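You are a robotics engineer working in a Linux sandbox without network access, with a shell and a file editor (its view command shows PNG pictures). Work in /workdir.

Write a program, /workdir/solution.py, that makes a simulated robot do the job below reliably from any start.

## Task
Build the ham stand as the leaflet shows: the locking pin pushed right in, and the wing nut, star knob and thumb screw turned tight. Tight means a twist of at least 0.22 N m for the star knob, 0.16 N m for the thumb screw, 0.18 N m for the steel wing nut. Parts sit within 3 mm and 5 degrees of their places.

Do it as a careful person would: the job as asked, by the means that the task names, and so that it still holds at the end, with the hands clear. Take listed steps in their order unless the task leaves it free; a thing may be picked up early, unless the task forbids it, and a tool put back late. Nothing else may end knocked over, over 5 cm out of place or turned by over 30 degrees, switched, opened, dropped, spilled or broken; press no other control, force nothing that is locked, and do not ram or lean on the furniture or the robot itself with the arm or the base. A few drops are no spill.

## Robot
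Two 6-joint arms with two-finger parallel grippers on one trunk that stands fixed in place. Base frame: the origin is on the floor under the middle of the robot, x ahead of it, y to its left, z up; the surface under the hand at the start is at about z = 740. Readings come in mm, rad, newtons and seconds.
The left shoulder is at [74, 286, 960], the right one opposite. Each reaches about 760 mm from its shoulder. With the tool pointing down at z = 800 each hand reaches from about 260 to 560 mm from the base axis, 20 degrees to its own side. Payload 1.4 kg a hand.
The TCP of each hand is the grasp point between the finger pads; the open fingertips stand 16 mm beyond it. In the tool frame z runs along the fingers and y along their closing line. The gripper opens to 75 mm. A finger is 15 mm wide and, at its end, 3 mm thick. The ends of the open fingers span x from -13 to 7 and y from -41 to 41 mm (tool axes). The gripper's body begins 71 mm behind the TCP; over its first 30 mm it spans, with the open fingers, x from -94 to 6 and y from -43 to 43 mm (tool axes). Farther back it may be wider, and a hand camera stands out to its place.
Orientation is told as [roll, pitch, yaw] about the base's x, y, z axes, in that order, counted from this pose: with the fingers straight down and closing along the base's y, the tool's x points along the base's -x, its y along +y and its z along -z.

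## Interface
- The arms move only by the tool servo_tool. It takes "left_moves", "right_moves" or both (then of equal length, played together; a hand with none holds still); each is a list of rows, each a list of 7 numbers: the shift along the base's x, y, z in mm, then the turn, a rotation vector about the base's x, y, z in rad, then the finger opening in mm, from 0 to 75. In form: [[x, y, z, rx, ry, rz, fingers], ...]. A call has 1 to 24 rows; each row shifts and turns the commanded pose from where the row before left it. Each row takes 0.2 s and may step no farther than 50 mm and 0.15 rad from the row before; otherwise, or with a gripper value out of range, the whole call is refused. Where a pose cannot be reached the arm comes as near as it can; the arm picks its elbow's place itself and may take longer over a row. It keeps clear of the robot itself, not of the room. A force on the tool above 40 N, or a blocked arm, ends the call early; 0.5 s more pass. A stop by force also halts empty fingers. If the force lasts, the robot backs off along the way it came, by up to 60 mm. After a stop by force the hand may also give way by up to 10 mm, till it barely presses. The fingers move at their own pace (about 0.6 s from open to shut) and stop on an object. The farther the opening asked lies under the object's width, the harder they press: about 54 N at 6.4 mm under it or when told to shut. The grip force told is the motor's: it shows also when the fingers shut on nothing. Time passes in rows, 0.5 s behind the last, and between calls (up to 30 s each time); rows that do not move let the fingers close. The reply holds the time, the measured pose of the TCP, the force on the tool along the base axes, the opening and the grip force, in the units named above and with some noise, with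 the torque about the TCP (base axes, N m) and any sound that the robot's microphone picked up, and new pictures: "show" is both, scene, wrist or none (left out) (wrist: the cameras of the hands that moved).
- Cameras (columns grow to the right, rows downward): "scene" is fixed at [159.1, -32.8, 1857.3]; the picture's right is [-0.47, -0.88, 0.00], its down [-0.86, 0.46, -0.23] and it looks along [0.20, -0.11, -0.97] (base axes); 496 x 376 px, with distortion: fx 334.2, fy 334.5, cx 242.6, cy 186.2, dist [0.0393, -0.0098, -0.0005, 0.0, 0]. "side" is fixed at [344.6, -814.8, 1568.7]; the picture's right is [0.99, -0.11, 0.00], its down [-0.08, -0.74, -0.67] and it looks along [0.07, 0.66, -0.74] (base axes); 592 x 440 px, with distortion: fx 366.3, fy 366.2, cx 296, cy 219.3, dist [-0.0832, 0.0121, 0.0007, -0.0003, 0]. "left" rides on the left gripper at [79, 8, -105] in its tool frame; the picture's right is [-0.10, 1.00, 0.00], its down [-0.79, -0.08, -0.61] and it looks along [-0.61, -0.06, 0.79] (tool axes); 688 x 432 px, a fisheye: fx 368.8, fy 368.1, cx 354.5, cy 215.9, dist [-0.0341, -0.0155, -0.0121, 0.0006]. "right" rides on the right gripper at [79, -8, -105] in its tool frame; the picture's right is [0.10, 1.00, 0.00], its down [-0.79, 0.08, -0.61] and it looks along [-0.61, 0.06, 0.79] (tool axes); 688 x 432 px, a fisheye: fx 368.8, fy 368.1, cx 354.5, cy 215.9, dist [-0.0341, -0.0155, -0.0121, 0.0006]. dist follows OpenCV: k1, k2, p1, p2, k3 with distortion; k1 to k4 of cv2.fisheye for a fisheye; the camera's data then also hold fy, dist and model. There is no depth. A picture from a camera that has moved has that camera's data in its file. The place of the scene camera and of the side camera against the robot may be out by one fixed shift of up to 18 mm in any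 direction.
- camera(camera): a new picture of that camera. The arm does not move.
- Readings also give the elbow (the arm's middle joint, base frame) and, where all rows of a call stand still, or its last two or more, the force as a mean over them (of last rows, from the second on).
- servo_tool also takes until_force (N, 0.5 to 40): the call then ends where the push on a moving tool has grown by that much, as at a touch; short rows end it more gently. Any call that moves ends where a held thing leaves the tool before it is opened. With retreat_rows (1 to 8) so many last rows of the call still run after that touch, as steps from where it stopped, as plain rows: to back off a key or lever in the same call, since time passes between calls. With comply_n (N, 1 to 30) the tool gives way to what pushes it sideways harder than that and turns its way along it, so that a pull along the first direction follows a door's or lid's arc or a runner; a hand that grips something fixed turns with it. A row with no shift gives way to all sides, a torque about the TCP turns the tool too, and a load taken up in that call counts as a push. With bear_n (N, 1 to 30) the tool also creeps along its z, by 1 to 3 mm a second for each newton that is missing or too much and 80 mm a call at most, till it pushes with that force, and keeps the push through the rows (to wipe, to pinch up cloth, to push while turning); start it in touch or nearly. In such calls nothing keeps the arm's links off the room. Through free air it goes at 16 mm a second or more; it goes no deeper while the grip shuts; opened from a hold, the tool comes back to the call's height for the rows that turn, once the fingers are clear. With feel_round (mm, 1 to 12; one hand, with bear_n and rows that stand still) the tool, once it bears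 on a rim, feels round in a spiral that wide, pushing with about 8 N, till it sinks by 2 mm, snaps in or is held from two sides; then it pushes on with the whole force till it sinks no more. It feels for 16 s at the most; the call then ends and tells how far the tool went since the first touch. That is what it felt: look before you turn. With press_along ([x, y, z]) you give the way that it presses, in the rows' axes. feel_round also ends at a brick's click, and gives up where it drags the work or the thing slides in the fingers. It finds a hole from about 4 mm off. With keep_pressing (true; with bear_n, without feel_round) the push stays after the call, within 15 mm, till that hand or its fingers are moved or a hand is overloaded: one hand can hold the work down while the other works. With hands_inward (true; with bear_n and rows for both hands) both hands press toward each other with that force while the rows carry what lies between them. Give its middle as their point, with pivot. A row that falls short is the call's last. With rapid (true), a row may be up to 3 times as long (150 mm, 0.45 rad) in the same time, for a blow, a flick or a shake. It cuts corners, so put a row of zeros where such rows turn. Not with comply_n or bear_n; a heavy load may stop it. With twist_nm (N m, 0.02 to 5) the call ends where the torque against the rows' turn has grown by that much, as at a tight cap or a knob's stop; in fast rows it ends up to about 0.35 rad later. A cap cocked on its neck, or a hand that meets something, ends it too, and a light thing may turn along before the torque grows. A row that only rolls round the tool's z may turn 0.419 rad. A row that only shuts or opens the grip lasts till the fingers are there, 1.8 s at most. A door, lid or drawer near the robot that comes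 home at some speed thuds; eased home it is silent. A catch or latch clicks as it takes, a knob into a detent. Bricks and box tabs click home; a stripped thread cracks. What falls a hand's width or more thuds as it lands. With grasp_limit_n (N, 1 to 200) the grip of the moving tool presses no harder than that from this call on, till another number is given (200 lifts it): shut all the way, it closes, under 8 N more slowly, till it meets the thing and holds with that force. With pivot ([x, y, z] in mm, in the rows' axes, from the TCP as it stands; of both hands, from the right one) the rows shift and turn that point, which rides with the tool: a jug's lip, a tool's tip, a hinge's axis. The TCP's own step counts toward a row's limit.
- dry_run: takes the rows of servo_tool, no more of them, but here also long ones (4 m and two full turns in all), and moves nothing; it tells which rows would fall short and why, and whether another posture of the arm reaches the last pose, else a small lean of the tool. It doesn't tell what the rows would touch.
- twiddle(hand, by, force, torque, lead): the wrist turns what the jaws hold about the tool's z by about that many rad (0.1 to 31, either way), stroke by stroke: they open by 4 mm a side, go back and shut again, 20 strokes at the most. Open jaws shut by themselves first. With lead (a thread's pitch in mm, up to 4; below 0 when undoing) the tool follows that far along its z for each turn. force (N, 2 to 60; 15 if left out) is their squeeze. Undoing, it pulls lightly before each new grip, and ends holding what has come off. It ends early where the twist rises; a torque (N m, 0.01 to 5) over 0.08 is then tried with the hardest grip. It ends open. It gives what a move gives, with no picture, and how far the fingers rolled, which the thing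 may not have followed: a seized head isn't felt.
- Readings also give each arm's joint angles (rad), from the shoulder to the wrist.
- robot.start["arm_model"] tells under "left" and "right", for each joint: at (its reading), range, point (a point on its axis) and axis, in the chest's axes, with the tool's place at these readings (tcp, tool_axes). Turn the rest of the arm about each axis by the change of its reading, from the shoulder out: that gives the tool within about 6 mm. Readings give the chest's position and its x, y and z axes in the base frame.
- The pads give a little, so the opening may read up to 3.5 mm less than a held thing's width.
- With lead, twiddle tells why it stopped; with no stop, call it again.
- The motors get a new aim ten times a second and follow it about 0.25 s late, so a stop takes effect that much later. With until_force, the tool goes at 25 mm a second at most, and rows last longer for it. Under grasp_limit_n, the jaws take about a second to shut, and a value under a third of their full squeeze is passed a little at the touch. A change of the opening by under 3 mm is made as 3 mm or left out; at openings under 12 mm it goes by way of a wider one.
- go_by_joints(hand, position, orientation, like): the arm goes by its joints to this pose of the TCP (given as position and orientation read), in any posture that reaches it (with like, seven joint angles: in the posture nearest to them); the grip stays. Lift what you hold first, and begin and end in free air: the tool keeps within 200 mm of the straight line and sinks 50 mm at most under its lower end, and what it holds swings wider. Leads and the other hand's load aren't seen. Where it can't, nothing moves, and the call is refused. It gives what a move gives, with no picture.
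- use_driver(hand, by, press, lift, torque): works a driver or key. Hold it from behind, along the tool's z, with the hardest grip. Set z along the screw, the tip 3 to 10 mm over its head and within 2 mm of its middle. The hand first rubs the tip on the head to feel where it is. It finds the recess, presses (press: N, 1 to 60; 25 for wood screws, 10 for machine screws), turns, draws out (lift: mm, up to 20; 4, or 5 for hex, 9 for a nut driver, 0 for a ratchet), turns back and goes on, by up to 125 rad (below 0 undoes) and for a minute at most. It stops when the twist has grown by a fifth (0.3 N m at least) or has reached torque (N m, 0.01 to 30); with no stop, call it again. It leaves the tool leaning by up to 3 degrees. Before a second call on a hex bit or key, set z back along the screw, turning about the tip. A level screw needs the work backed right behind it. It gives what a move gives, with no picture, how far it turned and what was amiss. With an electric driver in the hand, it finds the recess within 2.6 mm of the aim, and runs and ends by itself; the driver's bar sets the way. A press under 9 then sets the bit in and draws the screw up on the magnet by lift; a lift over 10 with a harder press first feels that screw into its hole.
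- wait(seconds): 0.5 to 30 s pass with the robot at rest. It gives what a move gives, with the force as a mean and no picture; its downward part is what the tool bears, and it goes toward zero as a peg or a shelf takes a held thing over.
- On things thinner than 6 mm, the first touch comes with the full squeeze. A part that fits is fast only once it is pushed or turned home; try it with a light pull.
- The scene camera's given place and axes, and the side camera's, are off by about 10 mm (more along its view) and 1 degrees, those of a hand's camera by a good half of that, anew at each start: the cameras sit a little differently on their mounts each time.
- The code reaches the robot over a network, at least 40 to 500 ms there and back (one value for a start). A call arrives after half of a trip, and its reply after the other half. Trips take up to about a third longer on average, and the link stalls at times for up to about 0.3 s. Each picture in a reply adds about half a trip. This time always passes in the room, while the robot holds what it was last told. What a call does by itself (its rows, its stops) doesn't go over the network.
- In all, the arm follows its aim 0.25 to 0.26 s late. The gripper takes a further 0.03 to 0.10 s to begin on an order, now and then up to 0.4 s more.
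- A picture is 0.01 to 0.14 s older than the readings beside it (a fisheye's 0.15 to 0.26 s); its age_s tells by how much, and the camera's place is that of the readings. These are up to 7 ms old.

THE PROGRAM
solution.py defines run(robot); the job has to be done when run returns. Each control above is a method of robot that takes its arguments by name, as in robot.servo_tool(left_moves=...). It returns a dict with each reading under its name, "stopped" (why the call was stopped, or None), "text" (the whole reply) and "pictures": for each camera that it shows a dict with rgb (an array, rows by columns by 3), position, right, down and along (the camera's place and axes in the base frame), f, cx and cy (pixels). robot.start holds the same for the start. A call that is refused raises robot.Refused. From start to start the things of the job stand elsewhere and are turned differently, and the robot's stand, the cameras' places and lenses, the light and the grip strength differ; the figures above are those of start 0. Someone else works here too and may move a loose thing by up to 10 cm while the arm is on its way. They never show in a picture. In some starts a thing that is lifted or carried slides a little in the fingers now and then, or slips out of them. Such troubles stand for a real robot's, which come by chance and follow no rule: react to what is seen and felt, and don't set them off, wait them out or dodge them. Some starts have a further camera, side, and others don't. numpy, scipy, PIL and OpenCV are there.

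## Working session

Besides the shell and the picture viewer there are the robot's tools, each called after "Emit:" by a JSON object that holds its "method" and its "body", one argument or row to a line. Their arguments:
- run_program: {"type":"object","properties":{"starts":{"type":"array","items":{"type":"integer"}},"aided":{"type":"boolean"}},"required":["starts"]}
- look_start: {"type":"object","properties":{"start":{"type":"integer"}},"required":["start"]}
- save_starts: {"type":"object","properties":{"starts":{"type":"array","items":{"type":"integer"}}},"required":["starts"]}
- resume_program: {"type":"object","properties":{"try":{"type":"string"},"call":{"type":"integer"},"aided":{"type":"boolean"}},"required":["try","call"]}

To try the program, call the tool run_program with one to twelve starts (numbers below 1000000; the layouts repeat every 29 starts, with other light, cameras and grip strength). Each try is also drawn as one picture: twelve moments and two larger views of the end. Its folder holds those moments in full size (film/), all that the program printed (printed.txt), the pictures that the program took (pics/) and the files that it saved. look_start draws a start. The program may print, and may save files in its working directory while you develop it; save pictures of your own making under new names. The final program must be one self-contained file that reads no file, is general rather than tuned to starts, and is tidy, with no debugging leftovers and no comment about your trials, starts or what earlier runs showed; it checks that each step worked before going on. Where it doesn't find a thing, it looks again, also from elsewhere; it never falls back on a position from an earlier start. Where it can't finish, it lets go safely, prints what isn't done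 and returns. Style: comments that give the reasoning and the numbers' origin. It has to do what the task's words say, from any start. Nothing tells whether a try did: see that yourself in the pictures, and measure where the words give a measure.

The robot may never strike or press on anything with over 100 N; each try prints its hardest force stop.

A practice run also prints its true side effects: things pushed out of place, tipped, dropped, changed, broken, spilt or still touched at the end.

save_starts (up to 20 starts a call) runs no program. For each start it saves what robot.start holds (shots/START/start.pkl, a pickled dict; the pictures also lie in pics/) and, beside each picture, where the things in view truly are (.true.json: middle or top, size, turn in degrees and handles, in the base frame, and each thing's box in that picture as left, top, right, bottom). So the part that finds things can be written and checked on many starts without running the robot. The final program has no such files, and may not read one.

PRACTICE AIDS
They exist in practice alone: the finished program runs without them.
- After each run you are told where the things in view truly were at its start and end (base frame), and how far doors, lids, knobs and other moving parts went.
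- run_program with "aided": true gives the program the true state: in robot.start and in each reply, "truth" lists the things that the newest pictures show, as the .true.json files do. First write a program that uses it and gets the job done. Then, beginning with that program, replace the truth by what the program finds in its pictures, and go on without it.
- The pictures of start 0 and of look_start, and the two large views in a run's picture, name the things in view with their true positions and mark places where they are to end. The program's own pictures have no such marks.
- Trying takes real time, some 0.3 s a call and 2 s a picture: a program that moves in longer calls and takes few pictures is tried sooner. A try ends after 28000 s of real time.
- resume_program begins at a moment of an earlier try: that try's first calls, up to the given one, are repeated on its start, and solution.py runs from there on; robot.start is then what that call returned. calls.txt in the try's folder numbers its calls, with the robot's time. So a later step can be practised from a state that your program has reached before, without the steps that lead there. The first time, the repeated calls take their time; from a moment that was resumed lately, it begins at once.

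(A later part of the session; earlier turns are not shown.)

```bash
cd /workdir && ls && wc -l src/*.py dev/*.py && cat src/a_geometry.py src/b_parts.py
```

```text
__pycache__
all.py
dev
old
pics
runs
shots
solution.py
src
start0
v
   234 src/a_geometry.py
   211 src/b_parts.py
   154 src/c_vision.py
    81 src/d_belief.py
   298 src/e_arm.py
   167 src/f_bench.py
   314 src/g_search.py
   146 src/h_plans.py
    99 src/i_hands.py
   118 src/j_fitting.py
    39 src/k_threads.py
    94 dev/base0.py
    21 dev/c1.py
    35 dev/c2.py
     1 dev/cfg.py
     4 dev/ck.py
     2 dev/ed.py
     9 dev/env.py
    13 dev/f1.py
    21 dev/f2.py
    26 dev/f3.py
    61 dev/f4.py
    19 dev/fake.py
    16 dev/h1.py
    17 dev/k0.py
    15 dev/k1.py
    28 dev/k2.py
    10 dev/k3.py
    25 dev/k4.py
     4 dev/m1.py
    18 dev/m2.py
    23 dev/m3.py
    22 dev/m4.py
    29 dev/m5.py
     8 dev/m6.py
    14 dev/m7.py
    20 dev/p1.py
    12 dev/p2.py
    48 dev/pfit.py
    22 dev/plot.py
    72 dev/pm.py
    12 dev/r1.py
   104 dev/rec.py
    13 dev/s1.py
    30 dev/s2.py
    17 dev/sheet.py
    24 dev/show.py
    11 dev/t1.py
     9 dev/t10.py
    13 dev/t11.py
    10 dev/t12.py
    20 dev/t13.py
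    13 dev/t2.py
    20 dev/t3.py
    47 dev/t4.py
    39 dev/t5.py
    12 dev/t6.py
     8 dev/t7.py
     7 dev/t8.py
    34 dev/t9.py
    28 dev/tools.py
  3041 total
import contextlib
import functools
import itertools

import cv2
import numpy as np
from scipy.linalg import block_diag
from scipy.spatial import ConvexHull
from scipy.spatial.distance import cdist
from scipy.spatial.transform import Rotation


class Trouble(Exception):
    """A step did not work."""


# ------------------------------------------------------------------ geometry
# Lengths are in mm, angles in rad. A pose is a 4 x 4 matrix; a twist is a
# shift followed by a rotation vector.

DEG = np.pi / 180
X, Y, Z = np.eye(3)


def rot(vector):
    """Rotation matrix of a rotation vector."""
    return cv2.Rodrigues(np.asarray(vector, float))[0]


def rotvec(matrix):
    return Rotation.from_matrix(matrix[:3, :3]).as_rotvec()


def pose(place=(0, 0, 0), turn=None):
    out = np.eye(4)
    out[:3, 3] = place
    if turn is not None:
        out[:3, :3] = turn if np.ndim(turn) == 2 else rot(turn)
    return out


def yawed(angle, place=(0, 0, 0)):
    return pose(place, angle * Z)


def inv(a):
    return np.linalg.inv(a)


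def apply(a, points):
    """Moves points by a pose, or by each of a stack of poses."""
    shift = a[..., :3, 3] if a.ndim == 2 else a[..., None, :3, 3]
    return np.asarray(points, float) @ np.swapaxes(a[..., :3, :3], -1, -2) + shift


def from_twist(twist):
    return pose(twist[:3], twist[3:])


def to_twist(a):
    return np.r_[a[:3, 3], rotvec(a)]


def adjoint(a):
    """Carries a small twist from the frame a into the frame that a is given in."""
    out = np.kron(np.eye(2), a[:3, :3])
    out[:3, 3:] = np.cross(a[:3, 3], a[:3, :3].T).T
    return out


def shifted(a, shift):
    """The pose moved along the base's axes."""
    return pose(shift) @ a


def turned(a, point, vector):
    """The pose turned about a point, both given in the base frame."""
    return pose(point, vector) @ pose(-np.asarray(point, float)) @ a


def between(a, b, share):
    """Straight line for the place, even turn for the axes."""
    turn = rot(share * rotvec(b[:3, :3] @ a[:3, :3].T))
    return pose(a[:3, 3] + share * (b[:3, 3] - a[:3, 3]), turn @ a[:3, :3])


def apart(a, b):
    """Distance and angle between two poses."""
    return norm(a[:3, 3] - b[:3, 3]), norm(rotvec(a[:3, :3].T @ b[:3, :3]))


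def norm(vector):
    return float(np.linalg.norm(vector))


def unit(vector):
    return vector / (np.linalg.norm(vector, axis=-1, keepdims=True) + 1e-12)


def wrap(angle, period=2 * np.pi):
    return (angle + period / 2) % period - period / 2


def heading(vector):
    return float(np.arctan2(vector[1], vector[0]))


class Solid:
    """A convex body, the hull of some points, less convex holes.

    A smooth one shows only its silhouette.
    """

    def __init__(self, points, holes=(), smooth=False):
        self.points, self.holes, self.smooth = np.asarray(points, float), holes, smooth
        hull = ConvexHull(self.points)
        first = np.unique(hull.equations.round(4) + 0.0, axis=0, return_index=True)[1]
        self.planes = hull.equations[first]
        self.edges = []
        for i, (corners, neighbours) in enumerate(zip(hull.simplices, hull.neighbors)):
            for k, j in enumerate(neighbours):
                n1, n2 = hull.equations[i, :3], hull.equations[j, :3]
                if i < j and n1 @ n2 < 0.9999:
                    self.edges.append((*np.delete(corners, k), n1, n2))

    def span(self, eye, rays, grow):
        """Where the rays eye + t * ray enter and leave the hull."""
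        height = self.planes[:, :3] @ eye + self.planes[:, 3] - grow
        rate = rays @ self.planes[:, :3].T + 1e-12
        t = -height / rate
        return (np.where(rate < 0, t, 0).max(axis=1).clip(0),
                np.where(rate > 0, t, 1).min(axis=1).clip(max=1))

    def hides(self, eye, rays, grow):
        enter, leave = self.span(eye, rays, grow)
        hit = enter < leave
        for hole in self.holes:
            index = np.flatnonzero(hit)
            a, b = hole.span(eye, rays[index], 0.1)
            hit[index[(a <= enter[index]) & (b >= leave[index])]] = False
        return hit

    def distance(self, points):
        """A lower bound of the distance to the hull; negative inside."""
        return (points @ self.planes[:, :3].T + self.planes[:, 3]).max(axis=-1)

    def gap(self, points):
        """The same, but a point in a hole is outside."""
        return np.max([self.distance(points)] + [-hole.distance(points) for hole in self.holes], axis=0)


class Model:
    """Solids in one frame, with points spread along their edges."""

    def __init__(self, solids, step=2.0):
        self.solids = solids
        rows = []
        for solid in solids:
            for body in (solid, *solid.holes):
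                for i, j, n1, n2 in body.edges:
                    a, b = body.points[i], body.points[j]
                    crease = n1 @ n2 < np.cos(35 * DEG) and not solid.smooth
                    if crease or body is solid:
                        count = max(1, round(norm(b - a) / step))
                        for share in (np.arange(count) + 0.5) / count:
                            rows.append([*(a + share * (b - a)), *unit(b - a), *n1, *n2,
                                         crease, body is not solid, norm(b - a) / count])
        rows = np.array(rows).reshape(-1, 15)
        self.points, self.tangents, self.n1, self.n2 = np.split(rows[:, :12], 4, axis=1)
        self.crease, self.of_hole, self.length = rows[:, 12] > 0, rows[:, 13] > 0, rows[:, 14]
        # Where two solids meet flush, one face of the edge is buried and no edge shows.
        def buried(direction):
            return self.distance(self.points + 0.2 * direction) < 0
        across = unit(self.n1 - self.n2)
        self.seam = (buried(across) | buried(-across)) & ~buried(self.n1 + self.n2) & ~self.of_hole
        corners = np.vstack([solid.points for solid in solids])
        self.corners = corners[ConvexHull(corners).vertices]
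        self.middle = (corners.min(axis=0) + corners.max(axis=0)) / 2
        self.radius = np.linalg.norm(corners - self.middle, axis=1).max()

    def hides(self, eye, points, grow=-0.15):
        hidden = np.zeros(len(points), bool)
        rays = points - eye
        # Only rays that pass through the bounding sphere can be blocked.
        t = (rays @ (self.middle - eye) / (rays ** 2).sum(axis=1)).clip(0, 1)
        near = np.linalg.norm(eye + t[:, None] * rays - self.middle, axis=1) < self.radius + 3
        for solid in self.solids:
            index = np.flatnonzero(near & ~hidden)
            if len(index):
                hidden[index] = solid.hides(eye, rays[index], grow)
        return hidden

    def outline(self, eye):
        """Indices of the edge points that show as an edge from the eye."""
        sight = eye - self.points
        front1, front2 = (self.n1 * sight).sum(axis=1) > 0, (self.n2 * sight).sum(axis=1) > 0
        index = np.flatnonzero((self.of_hole | (front1 != front2) | (self.crease & front1)) & ~self.seam)
        return index[~self.hides(eye, self.points[index])]

    def distance(self, points):
        return np.min([solid.distance(points) for solid in self.solids], axis=0)

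    def gap(self, points):
        return np.min([solid.gap(points) for solid in self.solids], axis=0)


def box(x, y, z):
    return np.array(list(itertools.product(x, y, z)), float)


def both(half):
    return -half, half


def lathe(profile, centre=(0, 0), sides=24):
    """Points of a round body along z, from (radius, z) pairs."""
    angles = np.arange(sides) * 2 * np.pi / sides
    return np.array([[centre[0] + r * np.cos(a), centre[1] + r * np.sin(a), z]
                     for r, z in profile for a in angles])


def along_x(points):
    """Lays a body that was built along z along x."""
    return points[:, [2, 0, 1]]


def along_y(points):
    """Lays a body that was built along z along y."""
    return points[:, [0, 2, 1]]


def plate(outline, y):
    """A flat piece from its (x, z) outline and its span in y."""
    return np.array([[x, side, z] for x, z in outline for side in y], float)


# ------------------------------------------------------------------ the parts
# All sizes were measured on close pictures of the parts, to about 0.3 mm.

TABLE = 740.0
HALF_TURN = yawed(np.pi)
UPRIGHT = np.eye(4)


class Kind:
    """What is known of a part before it is seen.

    rests: the ways it can lie on the table, the last shaky of them too shaky to put it down so;
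    perches: the ways it stands in the holder.
    same: turns that leave it as it is; alike: turns that change it little.
    pinches: (middle, closing line, width) of the places to take it by.
    """

    def __init__(self, name, colour, solids, step, rests=(UPRIGHT,), shaky=0, perches=(),
                 same=(), alike=(), pinches=()):
        self.name, self.colour, self.model = name, colour, Model(solids, step)
        self.same, self.alike, self.pinches = [np.eye(4), *same], [np.eye(4), *alike], pinches
        self.rests = [shifted(rest, Z * (TABLE - apply(rest, self.model.corners)[:, 2].min())) for rest in rests]
        self.stands = [rest @ turn for rest in self.rests[:len(rests) - shaky] for turn in self.same
                       if abs(apply(rest @ turn, self.model.corners)[:, 2].min() - TABLE) < 0.1]
        self.perches = [pose(Z * (TABLE + height)) for height in perches]
        cells = np.unique((self.model.points / 5).round(), axis=0, return_index=True)[1]
        self.skin = self.model.points[cells]


def lying(axis, degrees=90):
    return pose(turn=axis * degrees * DEG)


def mirrored(outline):
    return [(-x, z) for x, z in outline]


def bore(radius, z, centre=(0, 0)):
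    return lathe([(radius, z[0]), (radius, z[1])], centre, 16)


def make_board():
    """Origin on the table under its middle, x toward the socket."""
    tray = Solid(box((-25, 95.3), both(46.1), (23.8, 24)))  # only its rim shows
    cross = [Solid(along_y(bore(4.3, (15.3 * side, 34.8 * side), (150, 46)))) for side in (-1, 1)]
    mortise = Solid(box((134.7, 165.3), both(15.3), (24, 64)))
    return Kind("board", "wood", [
        Solid(box(both(200), both(80), (6, 24)), [tray]),
        Solid(box((115.2, 184.8), both(34.8), (24, 64)), [mortise, *cross]),
        Solid(lathe([(4, 24), (4, 32), (3, 33)], (-150, 0), 16)),
        Solid(lathe([(3.2, 24), (3.2, 40.5), (1.7, 42)], (-68, 0), 16)),
    ], 3.0, rests=[], perches=[0], alike=[HALF_TURN])


def make_rest():
    """Origin under the peg hole, x along the tail."""
    solids = [Solid(box((-30, 100), both(20), (0, 3)), [Solid(bore(4.1, (0, 3))), Solid(bore(3.2, (0, 3), (82, 0)))])]
    wing = np.array([(-30, 20, 15), (22.2, 20, 15), (-22, 58.2, 48.2), (14, 58.2, 48.2)])
    for side in (-1, 1):
        solids.append(Solid(box((-30, 51.5), (17 * side, 20 * side), (3, 15.8))))
        solids.append(Solid(np.vstack([wing, wing + (0, -2.1, 2.1)]) * (1, side, 1)))
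        solids.append(Solid(lathe([(2.3, 3), (2.3, 17), (0.3, 23)], (18 * side, 0), 10), smooth=True))
    pinches = [((x, 0, 9), Y, 40) for x in (34, 44)]
    pinches += [((-2, 44 * side, 37.3), unit(np.array([0, -33.2 * side, 38.2])), 3) for side in (-1, 1)]
    return Kind("spiked rest", "steel", solids, 2.0, pinches=pinches)


def make_nut():
    """Origin under the hub, wings along x."""
    wing = [(5, 1.3), (11.3, 4), (18, 12.3), (17.2, 18.8), (13.7, 21), (10.3, 20.3), (5, 9.7)]
    return Kind("wing nut", "steel", [
        Solid(lathe([(6.8, 0), (6.6, 10)], sides=20), [Solid(bore(3, (0, 10)))]),
        Solid(plate(wing, both(1.7))), Solid(plate(mirrored(wing), both(1.7))),
    ], 1.0, rests=[lying(X), UPRIGHT], same=[HALF_TURN], pinches=[((0, 0, 15), X, 36)])


def make_upright():
    """Origin under its foot, the cross hole along y."""
    return Kind("upright", "wood", [
        Solid(box(both(15), both(15), (0, 150)), [Solid(along_y(bore(4.4, both(15), (0, 17))))]),
        Solid(np.vstack([box(both(9), both(9), (150, 166.3)), box(both(6), both(6), (169.5,))])),
        Solid(lathe([(3.8, 169.5), (3.8, 184), (2.8, 185)], sides=16)),
    ], 2.0, rests=[UPRIGHT, lying(X), lying(Y)], same=[HALF_TURN], alike=[yawed(90 * DEG)],
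        pinches=[((0, 0, z), axis, 30) for z in (135, 100) for axis in (X, Y)])


def make_pin():
    """Origin where the shaft leaves the head, the shaft along y."""
    return Kind("locking pin", "wood", [
        Solid(box(both(10.8), (-23.5, 0), both(10.8))),
        Solid(along_y(lathe([(4, 0), (4, 60.5), (2.5, 62.5)], sides=16))),
    ], 1.5, same=[lying(Y, angle) for angle in (90, 180, 270)],
        pinches=[((0, -12, 0), axis, 21.6) for axis in (X, Z)]
        + [((x, -11.75, z), Y, 23.5) for x in both(7.5) for z in both(7.5)])


def make_arm():
    """Origin under the big hole, the small one toward -x."""
    holes = [Solid(box(both(9.1), both(9.1), (0, 20))), Solid(box((-86.1, -73.9), both(6.1), (0, 20)))]
    return Kind("wooden arm", "wood", [Solid(box((-105, 25), both(20), (0, 20)), holes)], 2.0,
                same=[pose((0, 0, 20), np.pi * X)], alike=[yawed(np.pi, (-80, 0, 0))],
                pinches=[((x, 0, 10), Y, 40) for x in (-20, -45, -90)] + [((x, 0, 10), Z, 20) for x in (-40, -95)])


def make_knob():
    """Origin under the hub. Its lobes are rounded, so only their silhouette counts."""
    lobe = np.array([[r * np.cos(a * DEG), side * r * np.sin(a * DEG), 0]
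                     for r, a in ((19.9, 4), (18.8, 12), (16.3, 32)) for side in (-1, 1)] + [[-3, 0, 0]])
    lobe = np.vstack([lobe + 9.5 * Z, lobe + 19.4 * Z, 0.75 * lobe + 23 * Z])
    turns = [yawed(angle * DEG) for angle in range(0, 360, 60)]
    solids = [Solid(lathe([(14.3, 0), (14.3, 9.5)]), smooth=True)]
    solids += [Solid(apply(turn, lobe), smooth=True) for turn in turns]
    return Kind("star knob", "dark", solids, 1.5, same=turns[1:], alike=[yawed(30 * DEG)],
                pinches=[((0, 0, 14), turn[:3, 1], 35) for turn in turns[:3]])


def make_ring():
    """Origin on top of the square peg, the ring's axis along x."""
    def hoop(radius):
        return along_x(lathe([(radius, -11), (radius, 11)], (0, 42), 48))
    band = [((0, 33.7 * np.sin(a), 42 + 33.7 * np.cos(a)), X, 22) for a in np.array([0, 50, -50, 90, -90]) * DEG]
    return Kind("hoof ring", "steel", [
        Solid(hoop(35.5), [Solid(hoop(32))]),
        Solid(box(both(11), both(9.4), (74, 86)), [Solid(bore(3.8, (76, 86)))]),
        Solid(box(both(11), both(11), (0, 8.3))),
        Solid(box(both(6), both(6), (-19, 0))),
    ], 2.0, rests=[lying(Y)], perches=[45], same=[HALF_TURN], pinches=[*band, ((0, 0, 81), Y, 18.8)])


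def make_screw():
    """Origin at the tip, the paddle along x."""
    paddle = [(8.4, 44), (17, 52), (17, 60.7), (15.5, 63.3), (12, 65)]
    return Kind("thumb screw", "steel", [
        Solid(lathe([(2.9, 0), (3.65, 1), (3.65, 38)], sides=16)),
        Solid(lathe([(8.1, 38), (8.1, 44)], sides=20)),
        Solid(plate(paddle + mirrored(paddle), both(2.2))),
    ], 1.2, rests=[lying(X), UPRIGHT], shaky=1, perches=[7], same=[HALF_TURN],
        pinches=[((0, 0, 56), X, 34), ((0, 0, 56), Y, 4.4), ((0, 0, 27), X, 7.3)])


def make_holder():
    holes = [Solid(box((-81, -49), both(16), (5, 45))), Solid(bore(4.4, (7, 45), (70, 0)))]
    return Kind("holder", "wood", [Solid(box(both(95), both(40), (0, 45)), holes)], 3.0, alike=[HALF_TURN])


def make_leaflet():
    """Origin under the middle of its lower edge; it leans back along y. Made 12 mm too big, as it is only kept clear of."""
    foot, top = box(both(222), (-12, 205), (0, 8)), box(both(222), (180, 205), (275,))
    return Kind("leaflet", "steel", [Solid(np.vstack([foot, top]))], 8.0)


BOARD, REST, NUT, POST, PIN = make_board(), make_rest(), make_nut(), make_upright(), make_pin()
ARM, KNOB, RING, SCREW = make_arm(), make_knob(), make_ring(), make_screw()
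HOLDER, LEAFLET = make_holder(), make_leaflet()

# ------------------------------------------------------------------ the hand
# A finger, measured on its silhouette: at each z of the tool its back edge
# and its thickness. Its front edge is straight, at x = 7, and its inner face
# draws back by 3 mm from tip to root.

FINGER_Z = np.array([16, 4.4, -10.2, -52.2])
FINGER_BACK = np.array([-3.4, -16.7, -29, -63.6])
FINGER_THICK = np.array([2.5, 4.4, 6.4, 21.5])


def finger_faces(z):
    """y of the inner and the outer face of a shut finger."""
    inner = 3.07 * (16 - z) / 70 - 0.15
    return inner, inner + np.interp(-z, -FINGER_Z, FINGER_THICK)


@functools.lru_cache(maxsize=None)
def fingers(opening):
    solids = []
    for side in (-1, 1):
        levels = [box((back, 6.9), side * (opening / 2 + np.array(finger_faces(z))), (z,))
                  for z, back in zip(FINGER_Z, FINGER_BACK)]
        solids += [Solid(np.vstack(levels[:3]), smooth=True), Solid(np.vstack(levels[2:]), smooth=True)]
    return Model(solids)


PALM = Model([Solid(box((-94, 9), both(66), (-100, -50)))], 50)


@functools.lru_cache(maxsize=None)
def hand_body(opening):
    """The hand as an obstacle to the other one: fingers, their roots, palm and motors, camera."""
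    return Model([*fingers(opening).solids, Solid(box((-97, 9), both(max(opening / 2 + 26, 46)), (-100, -48))),
                  Solid(lathe([(34, -100), (34, -200)], (-44, 0), 8)), Solid(box((-15, 103), both(25), (-130, -96)))], 50)


@functools.lru_cache(maxsize=None)
def hand_balls(opening):
    """Balls (x, y, z, radius) that cover the hand, finest at the fingertips."""
    balls = []
    for z in (16, 12, 8, 3, -3, -10, -20, -30, -41):
        back = np.interp(-z, -FINGER_Z, FINGER_BACK)
        for x in np.linspace(back, 7, int((7 - back) / (5 if z > -12 else 12)) + 2):
            balls += [(x, side * (opening / 2 + y), z, 0) for y in finger_faces(z) for side in (-1, 1)]
    balls += [(x, side * (opening / 2 + y), -57, 8)                    # the fingers' roots
              for x in np.linspace(-87, 0, 7) for y in (10, 17) for side in (-1, 1)]
    balls += [(x, y, -80, 17) for x in (-78, -55, -33, -10) for y in (-28, 0, 28)]
    balls += [(-44, 0, z, 32) for z in (-115, -145)]                   # the motors
    balls += [(x, 0, -121, 7) for x in (0, 20, 40, 60)]                # the camera's rod
    balls += [(86, y, -113, 17) for y in (-8, 8)]                      # the camera
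    balls = np.array(balls)
    # The hand's turn is less sure than its place, so the balls grow toward the wrist.
    balls[:, 3] += 0.03 * (16 - balls[:, 2])
    return balls
```

```bash
cd /workdir && cat src/c_vision.py src/d_belief.py
```

```text
# ------------------------------------------------------------------ pictures

class View:
    """A hand camera's picture with its fisheye lens. The camera's frame is right, down, along."""

    def __init__(self, picture):
        self.rgb = np.asarray(picture["rgb"])
        self.size = np.array(self.rgb.shape[1::-1])
        self.focal = np.array([picture["f"], picture["fy"]])
        self.centre = np.array([picture["cx"], picture["cy"]])
        self.dist = np.asarray(picture["dist"], float)
        axes = np.column_stack([picture[name] for name in ("right", "down", "along")])
        self.told = pose(picture["position"], Rotation.from_matrix(axes).as_matrix())
        # In logarithms a shadow shifts the first channel only, and a colour
        # cast adds a constant; the 12 keeps the grain of dark parts small.
        r, g, b = np.moveaxis(np.log(self.rgb.astype(np.float32) + 12), 2, 0)
        self.channels = cv2.GaussianBlur(np.dstack([(r + g + b) / 3, r - g, g - b]), (0, 0), 0.6)

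    def project(self, points):
        x, y, z = np.moveaxis(points, -1, 0)
        k, radius = self.dist, np.hypot(x, y) + 1e-9
        angle = np.arctan2(radius, z)
        a2 = np.minimum(angle, 1.15) ** 2
        scale = angle * (1 + a2 * (k[0] + a2 * (k[1] + a2 * (k[2] + a2 * k[3])))) / radius
        return np.stack([x * scale, y * scale], axis=-1) * self.focal + self.centre

    def inside(self, pixels, margin=4):
        # The lens's circle ends about 355 px from the middle.
        return (((pixels > margin) & (pixels < self.size - 1 - margin)).all(axis=-1)
                & (np.linalg.norm(pixels - self.centre, axis=-1) < 345))


def sample(image, pixels):
    pixels = pixels.astype(np.float32)
    return cv2.remap(image, pixels[..., 0], pixels[..., 1], cv2.INTER_LINEAR,
                     borderMode=cv2.BORDER_REPLICATE)


class Edges:
    """A model's visible edges in one view, and the picture's contrast across them."""

    STEP = 0.5  # px between samples across an edge

    def __init__(self, view, model, seen, others, reach):
        eye = inv(seen)[:3, 3]
        index = model.outline(eye)
        points = apply(seen, model.points[index])
        keep = view.inside(view.project(points))
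        for other, other_seen, grow in others:
            back = inv(other_seen)
            keep[keep] = ~other.hides(back[:3, 3], apply(back, points[keep]), grow)
        self.index, points = index[keep], points[keep]
        self.view, self.points = view, model.points[self.index]
        self.pixels = view.project(points)
        along = view.project(points + 0.1 * model.tangents[self.index] @ seen[:3, :3].T) - self.pixels
        # A point stands for as many pixels of edge as it covers, up to the
        # 5 px over which its contrast is averaged.
        self.weight = np.minimum(10 * np.linalg.norm(along, axis=1) * model.length[self.index], 5) / 5
        along = unit(along)
        self.normals = along @ [[0, 1], [-1, 0]]
        self.offsets = np.arange(-reach - 2, reach + 2.1, self.STEP)
        self.contrast = np.zeros((len(points), len(self.offsets)), np.float32)
        if len(points):
            line = self.pixels[:, None] + self.offsets[:, None] * self.normals[:, None]
            colour = sum(sample(view.channels, line + s * along[:, None]) for s in (-2, -1, 0, 1, 2)) / 5
            step = (colour[:, 4:] - colour[:, :-4]) * np.float32([1, 2.5, 1.5])
            self.contrast[:, 2:-2] = np.linalg.norm(step, axis=2)

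    def shift(self, seen):
        """How far each point moves across its edge when the model is seen at this pose."""
        return ((self.view.project(apply(seen, self.points)) - self.pixels) * self.normals).sum(axis=1)


def peaks(contrast, offsets):
    """Offsets and strengths (0 to 1) of the contrast's maxima along each line."""
    a, b, c = contrast[:, :-2], contrast[:, 1:-1], contrast[:, 2:]
    top = (b > a) & (b >= c)
    place = offsets[1:-1] + Edges.STEP * 0.5 * (a - c) / np.minimum(a - 2 * b + c, -1e-6) * top
    # Grain and wood figure give steps of about 0.05; true edges mostly over 0.15.
    return place, np.where(top, b ** 2 / (b ** 2 + 0.12 ** 2), 0)


def search(slopes, place, strength, weight, mean, reach, rng):
    """The state, in units of its prior, that lays the most points on edges."""
    grid = np.arange(-reach, reach + 0.1, 0.5)
    hits = np.zeros((len(place), len(grid)), np.float32)
    rows, columns = np.nonzero(strength)
    cells = np.round((place[rows, columns] + reach) * 2).astype(int).clip(0, len(grid) - 1)
    hits[rows, cells] = strength[rows, columns]
    hits[:, [0, -1]] = 0
    some = rng.permutation(len(place))[:250]
    hits, slopes, weight = hits[some], slopes[some], weight[some] * len(place) / len(some)
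    states, spread = mean[None], 1.0
    for width in np.geomspace(max(reach / 8, 1), 0.8, 5):
        field = hits
        for k in range(1, int(4 * width) + 1):
            near = cv2.dilate(hits, np.ones((1, 2 * k + 1), np.uint8))
            field = np.maximum(field, near * np.float32(np.exp(-0.5 * (k / 2 / width) ** 2)))
        steps = rng.standard_normal((800, len(mean))) * spread
        if len(states) > 1:
            # Stay within a few widths in the picture, but roam where the picture says little.
            values, axes = np.linalg.eigh(slopes.T @ slopes / len(slopes))
            steps = steps * np.minimum(1, 1.2 * width / spread / np.sqrt(values.clip(1e-9))) @ axes.T
        states = np.vstack([states, states[rng.integers(len(states), size=len(steps))] + steps])
        cells = (np.float32(2 * states) @ np.float32(slopes.T) + (2 * reach + 0.5)).clip(0, len(grid) - 1).astype(np.int32)
        score = field.ravel()[cells + np.arange(len(slopes), dtype=np.int32) * len(grid)] @ weight - 1.0 * ((states - mean) ** 2).sum(axis=1)
        states, spread = states[np.argsort(-score)[:25]], spread * 0.7
    return states[0]


class Fit:
    """Fits a model's pose in one view to the edges, starting from a guess.

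    prior is the covariance of the guess, as a twist in the model's frame;
    others lists what may hide the model, as (model, pose in the camera, margin).
    """

    def __init__(self, view, model, guess, prior, others):
        root = np.linalg.cholesky(prior)
        state, rng = np.zeros(6), np.random.default_rng(0)
        self.twist, self.covariance, self.seen = np.zeros(6), prior, guess
        self.count = self.score = self.support = self.evidence = self.surprise = 0.0
        # The search reaches three times as far as the guess is unsure.
        corners = [view.project(apply(guess @ from_twist(0.1 * axis), model.corners)) for axis in (0 * root[0], *root.T)]
        spread = 10 * np.median(np.sqrt(((corners[1:] - corners[0]) ** 2).sum(axis=(0, 2))))
        reaches = [reach for reach in (min(round(2.5 * spread), 45), 10) if 6 < reach <= 2.5 * spread + 1]
        for stage, reach in enumerate(reaches + [5, 4]):
            edges = Edges(view, model, guess @ from_twist(root @ state), others, reach)
            if edges.weight.sum() < 3:
                return
            slopes = np.column_stack([100 * edges.shift(guess @ from_twist(root @ (state + 0.01 * axis)))
                                      for axis in np.eye(6)])
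            place, strength = peaks(edges.contrast, edges.offsets)
            step = np.zeros(6)
            if stage < max(len(reaches), 1) and spread > 1:
                step = search(slopes, place, strength, edges.weight, -state, reach, rng)
            for width in (1.5, 1.2, 1.0, 0.8, 0.7, 0.6, 0.6, 0.6):
                miss = place - (slopes @ step)[:, None]
                chance = strength * np.exp(-0.5 * (miss / width) ** 2)
                total = chance.sum(axis=1)
                miss = (chance * miss).sum(axis=1) / (total + 1e-9)
                # Neighbouring points share their errors, so each counts as 1 px of noise.
                trust = edges.weight * total ** 2 / (total + 0.1) / np.maximum(total, 0.5)
                information = slopes.T @ (slopes * trust[:, None]) + np.eye(6)
                step = step + np.linalg.solve(information, slopes.T @ (trust * miss) - state - step)
            state = state + step
        self.twist, self.covariance = root @ state, root @ np.linalg.inv(information) @ root.T
        self.seen, self.surprise = guess @ from_twist(self.twist), float(state @ state)
        self.count, self.score = float(edges.weight.sum()), float(edges.weight @ chance.max(axis=1))
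        self.support = self.score / self.count
        # A wrong pose still finds edges under about a third of its points.
        self.evidence = self.score - 0.35 * self.count - 0.5 * self.surprise


# ------------------------------------------------------------------ what is believed
# The arms' errors, the cameras' mounts and the poses of all things share one
# Kalman filter, so that a picture of one thing also corrects the rest.

class Belief:
    def __init__(self):
        self.covariance, self.members = np.zeros((0, 0)), []

    def join(self, member, sigma):
        start = len(self.covariance)
        self.covariance = block_diag(self.covariance, np.diag(np.square(sigma)))
        self.members.append(member)
        return slice(start, len(self.covariance))

    def predict(self, slopes):
        return slopes @ self.covariance @ slopes.T

    def learn(self, slopes, prior, mean, covariance):
        """A quantity that depends on the state went from (0, prior) to (mean, covariance)."""
        gain = np.linalg.solve(prior, slopes @ self.covariance).T
        self.covariance -= gain @ (prior - covariance) @ gain.T
        self.covariance = (self.covariance + self.covariance.T) / 2
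        for member in self.members:
            member.correct((gain @ mean)[member.slot])

    def fade(self, slot, keep, noise):
        """Scales some errors by keep and adds noise (a covariance) to them."""
        self.covariance[slot] *= np.reshape(keep, (-1, 1))
        self.covariance[:, slot] *= keep
        self.covariance[slot, slot] += noise


class Frame:
    """An uncertain pose, given in its parent's frame (None: the base frame)."""

    def __init__(self, belief, parent, local, sigma):
        self.belief, self.parent, self.local = belief, parent, local
        self.slot = belief.join(self, sigma)

    @property
    def pose(self):
        return self.parent.pose @ self.local if self.parent else self.local

    def slopes(self):
        """How the state's errors move this frame, as a twist in its own axes."""
        out = np.zeros((6, len(self.belief.covariance)))
        out[:, self.slot] = np.eye(6)
        return out + adjoint(inv(self.local)) @ self.parent.slopes() if self.parent else out

    def slopes_in(self, other):
        return self.slopes() - adjoint(inv(self.pose) @ other.pose) @ other.slopes()

    def correct(self, step):
        self.local = self.local @ from_twist(step)

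    def blur(self, sigma, about=None, keep=1.0):
        """Makes the pose less sure, by a spread that is given in the frame about."""
        root = np.diag(sigma) if about is None else adjoint(inv(self.pose) @ about) * sigma
        self.belief.fade(self.slot, keep, root @ root.T)

    def put(self, parent, where, sigma, about=None):
        """Forgets the old pose; where is given in the base frame."""
        self.parent, self.local = parent, inv(parent.pose) @ where if parent else where
        self.blur(sigma, about, keep=0.0)


class Thing(Frame):
    def __init__(self, table, kind):
        super().__init__(table.belief, table, np.eye(4), np.ones(6))
        self.table, self.kind, self.model = table, kind, kind.model

    @property
    def middle(self):
        return apply(self.pose, self.model.middle)

    def lay(self, where, shift, turn):
        """It lies on the table, so its height is known; a small thing may lie askew, a big one can't."""
        tilt = min(40 / self.model.radius ** 2, 0.06)
        self.put(self.table, where, [shift, shift, 0.5, tilt, tilt, turn], pose(apply(where, self.model.middle)))
```

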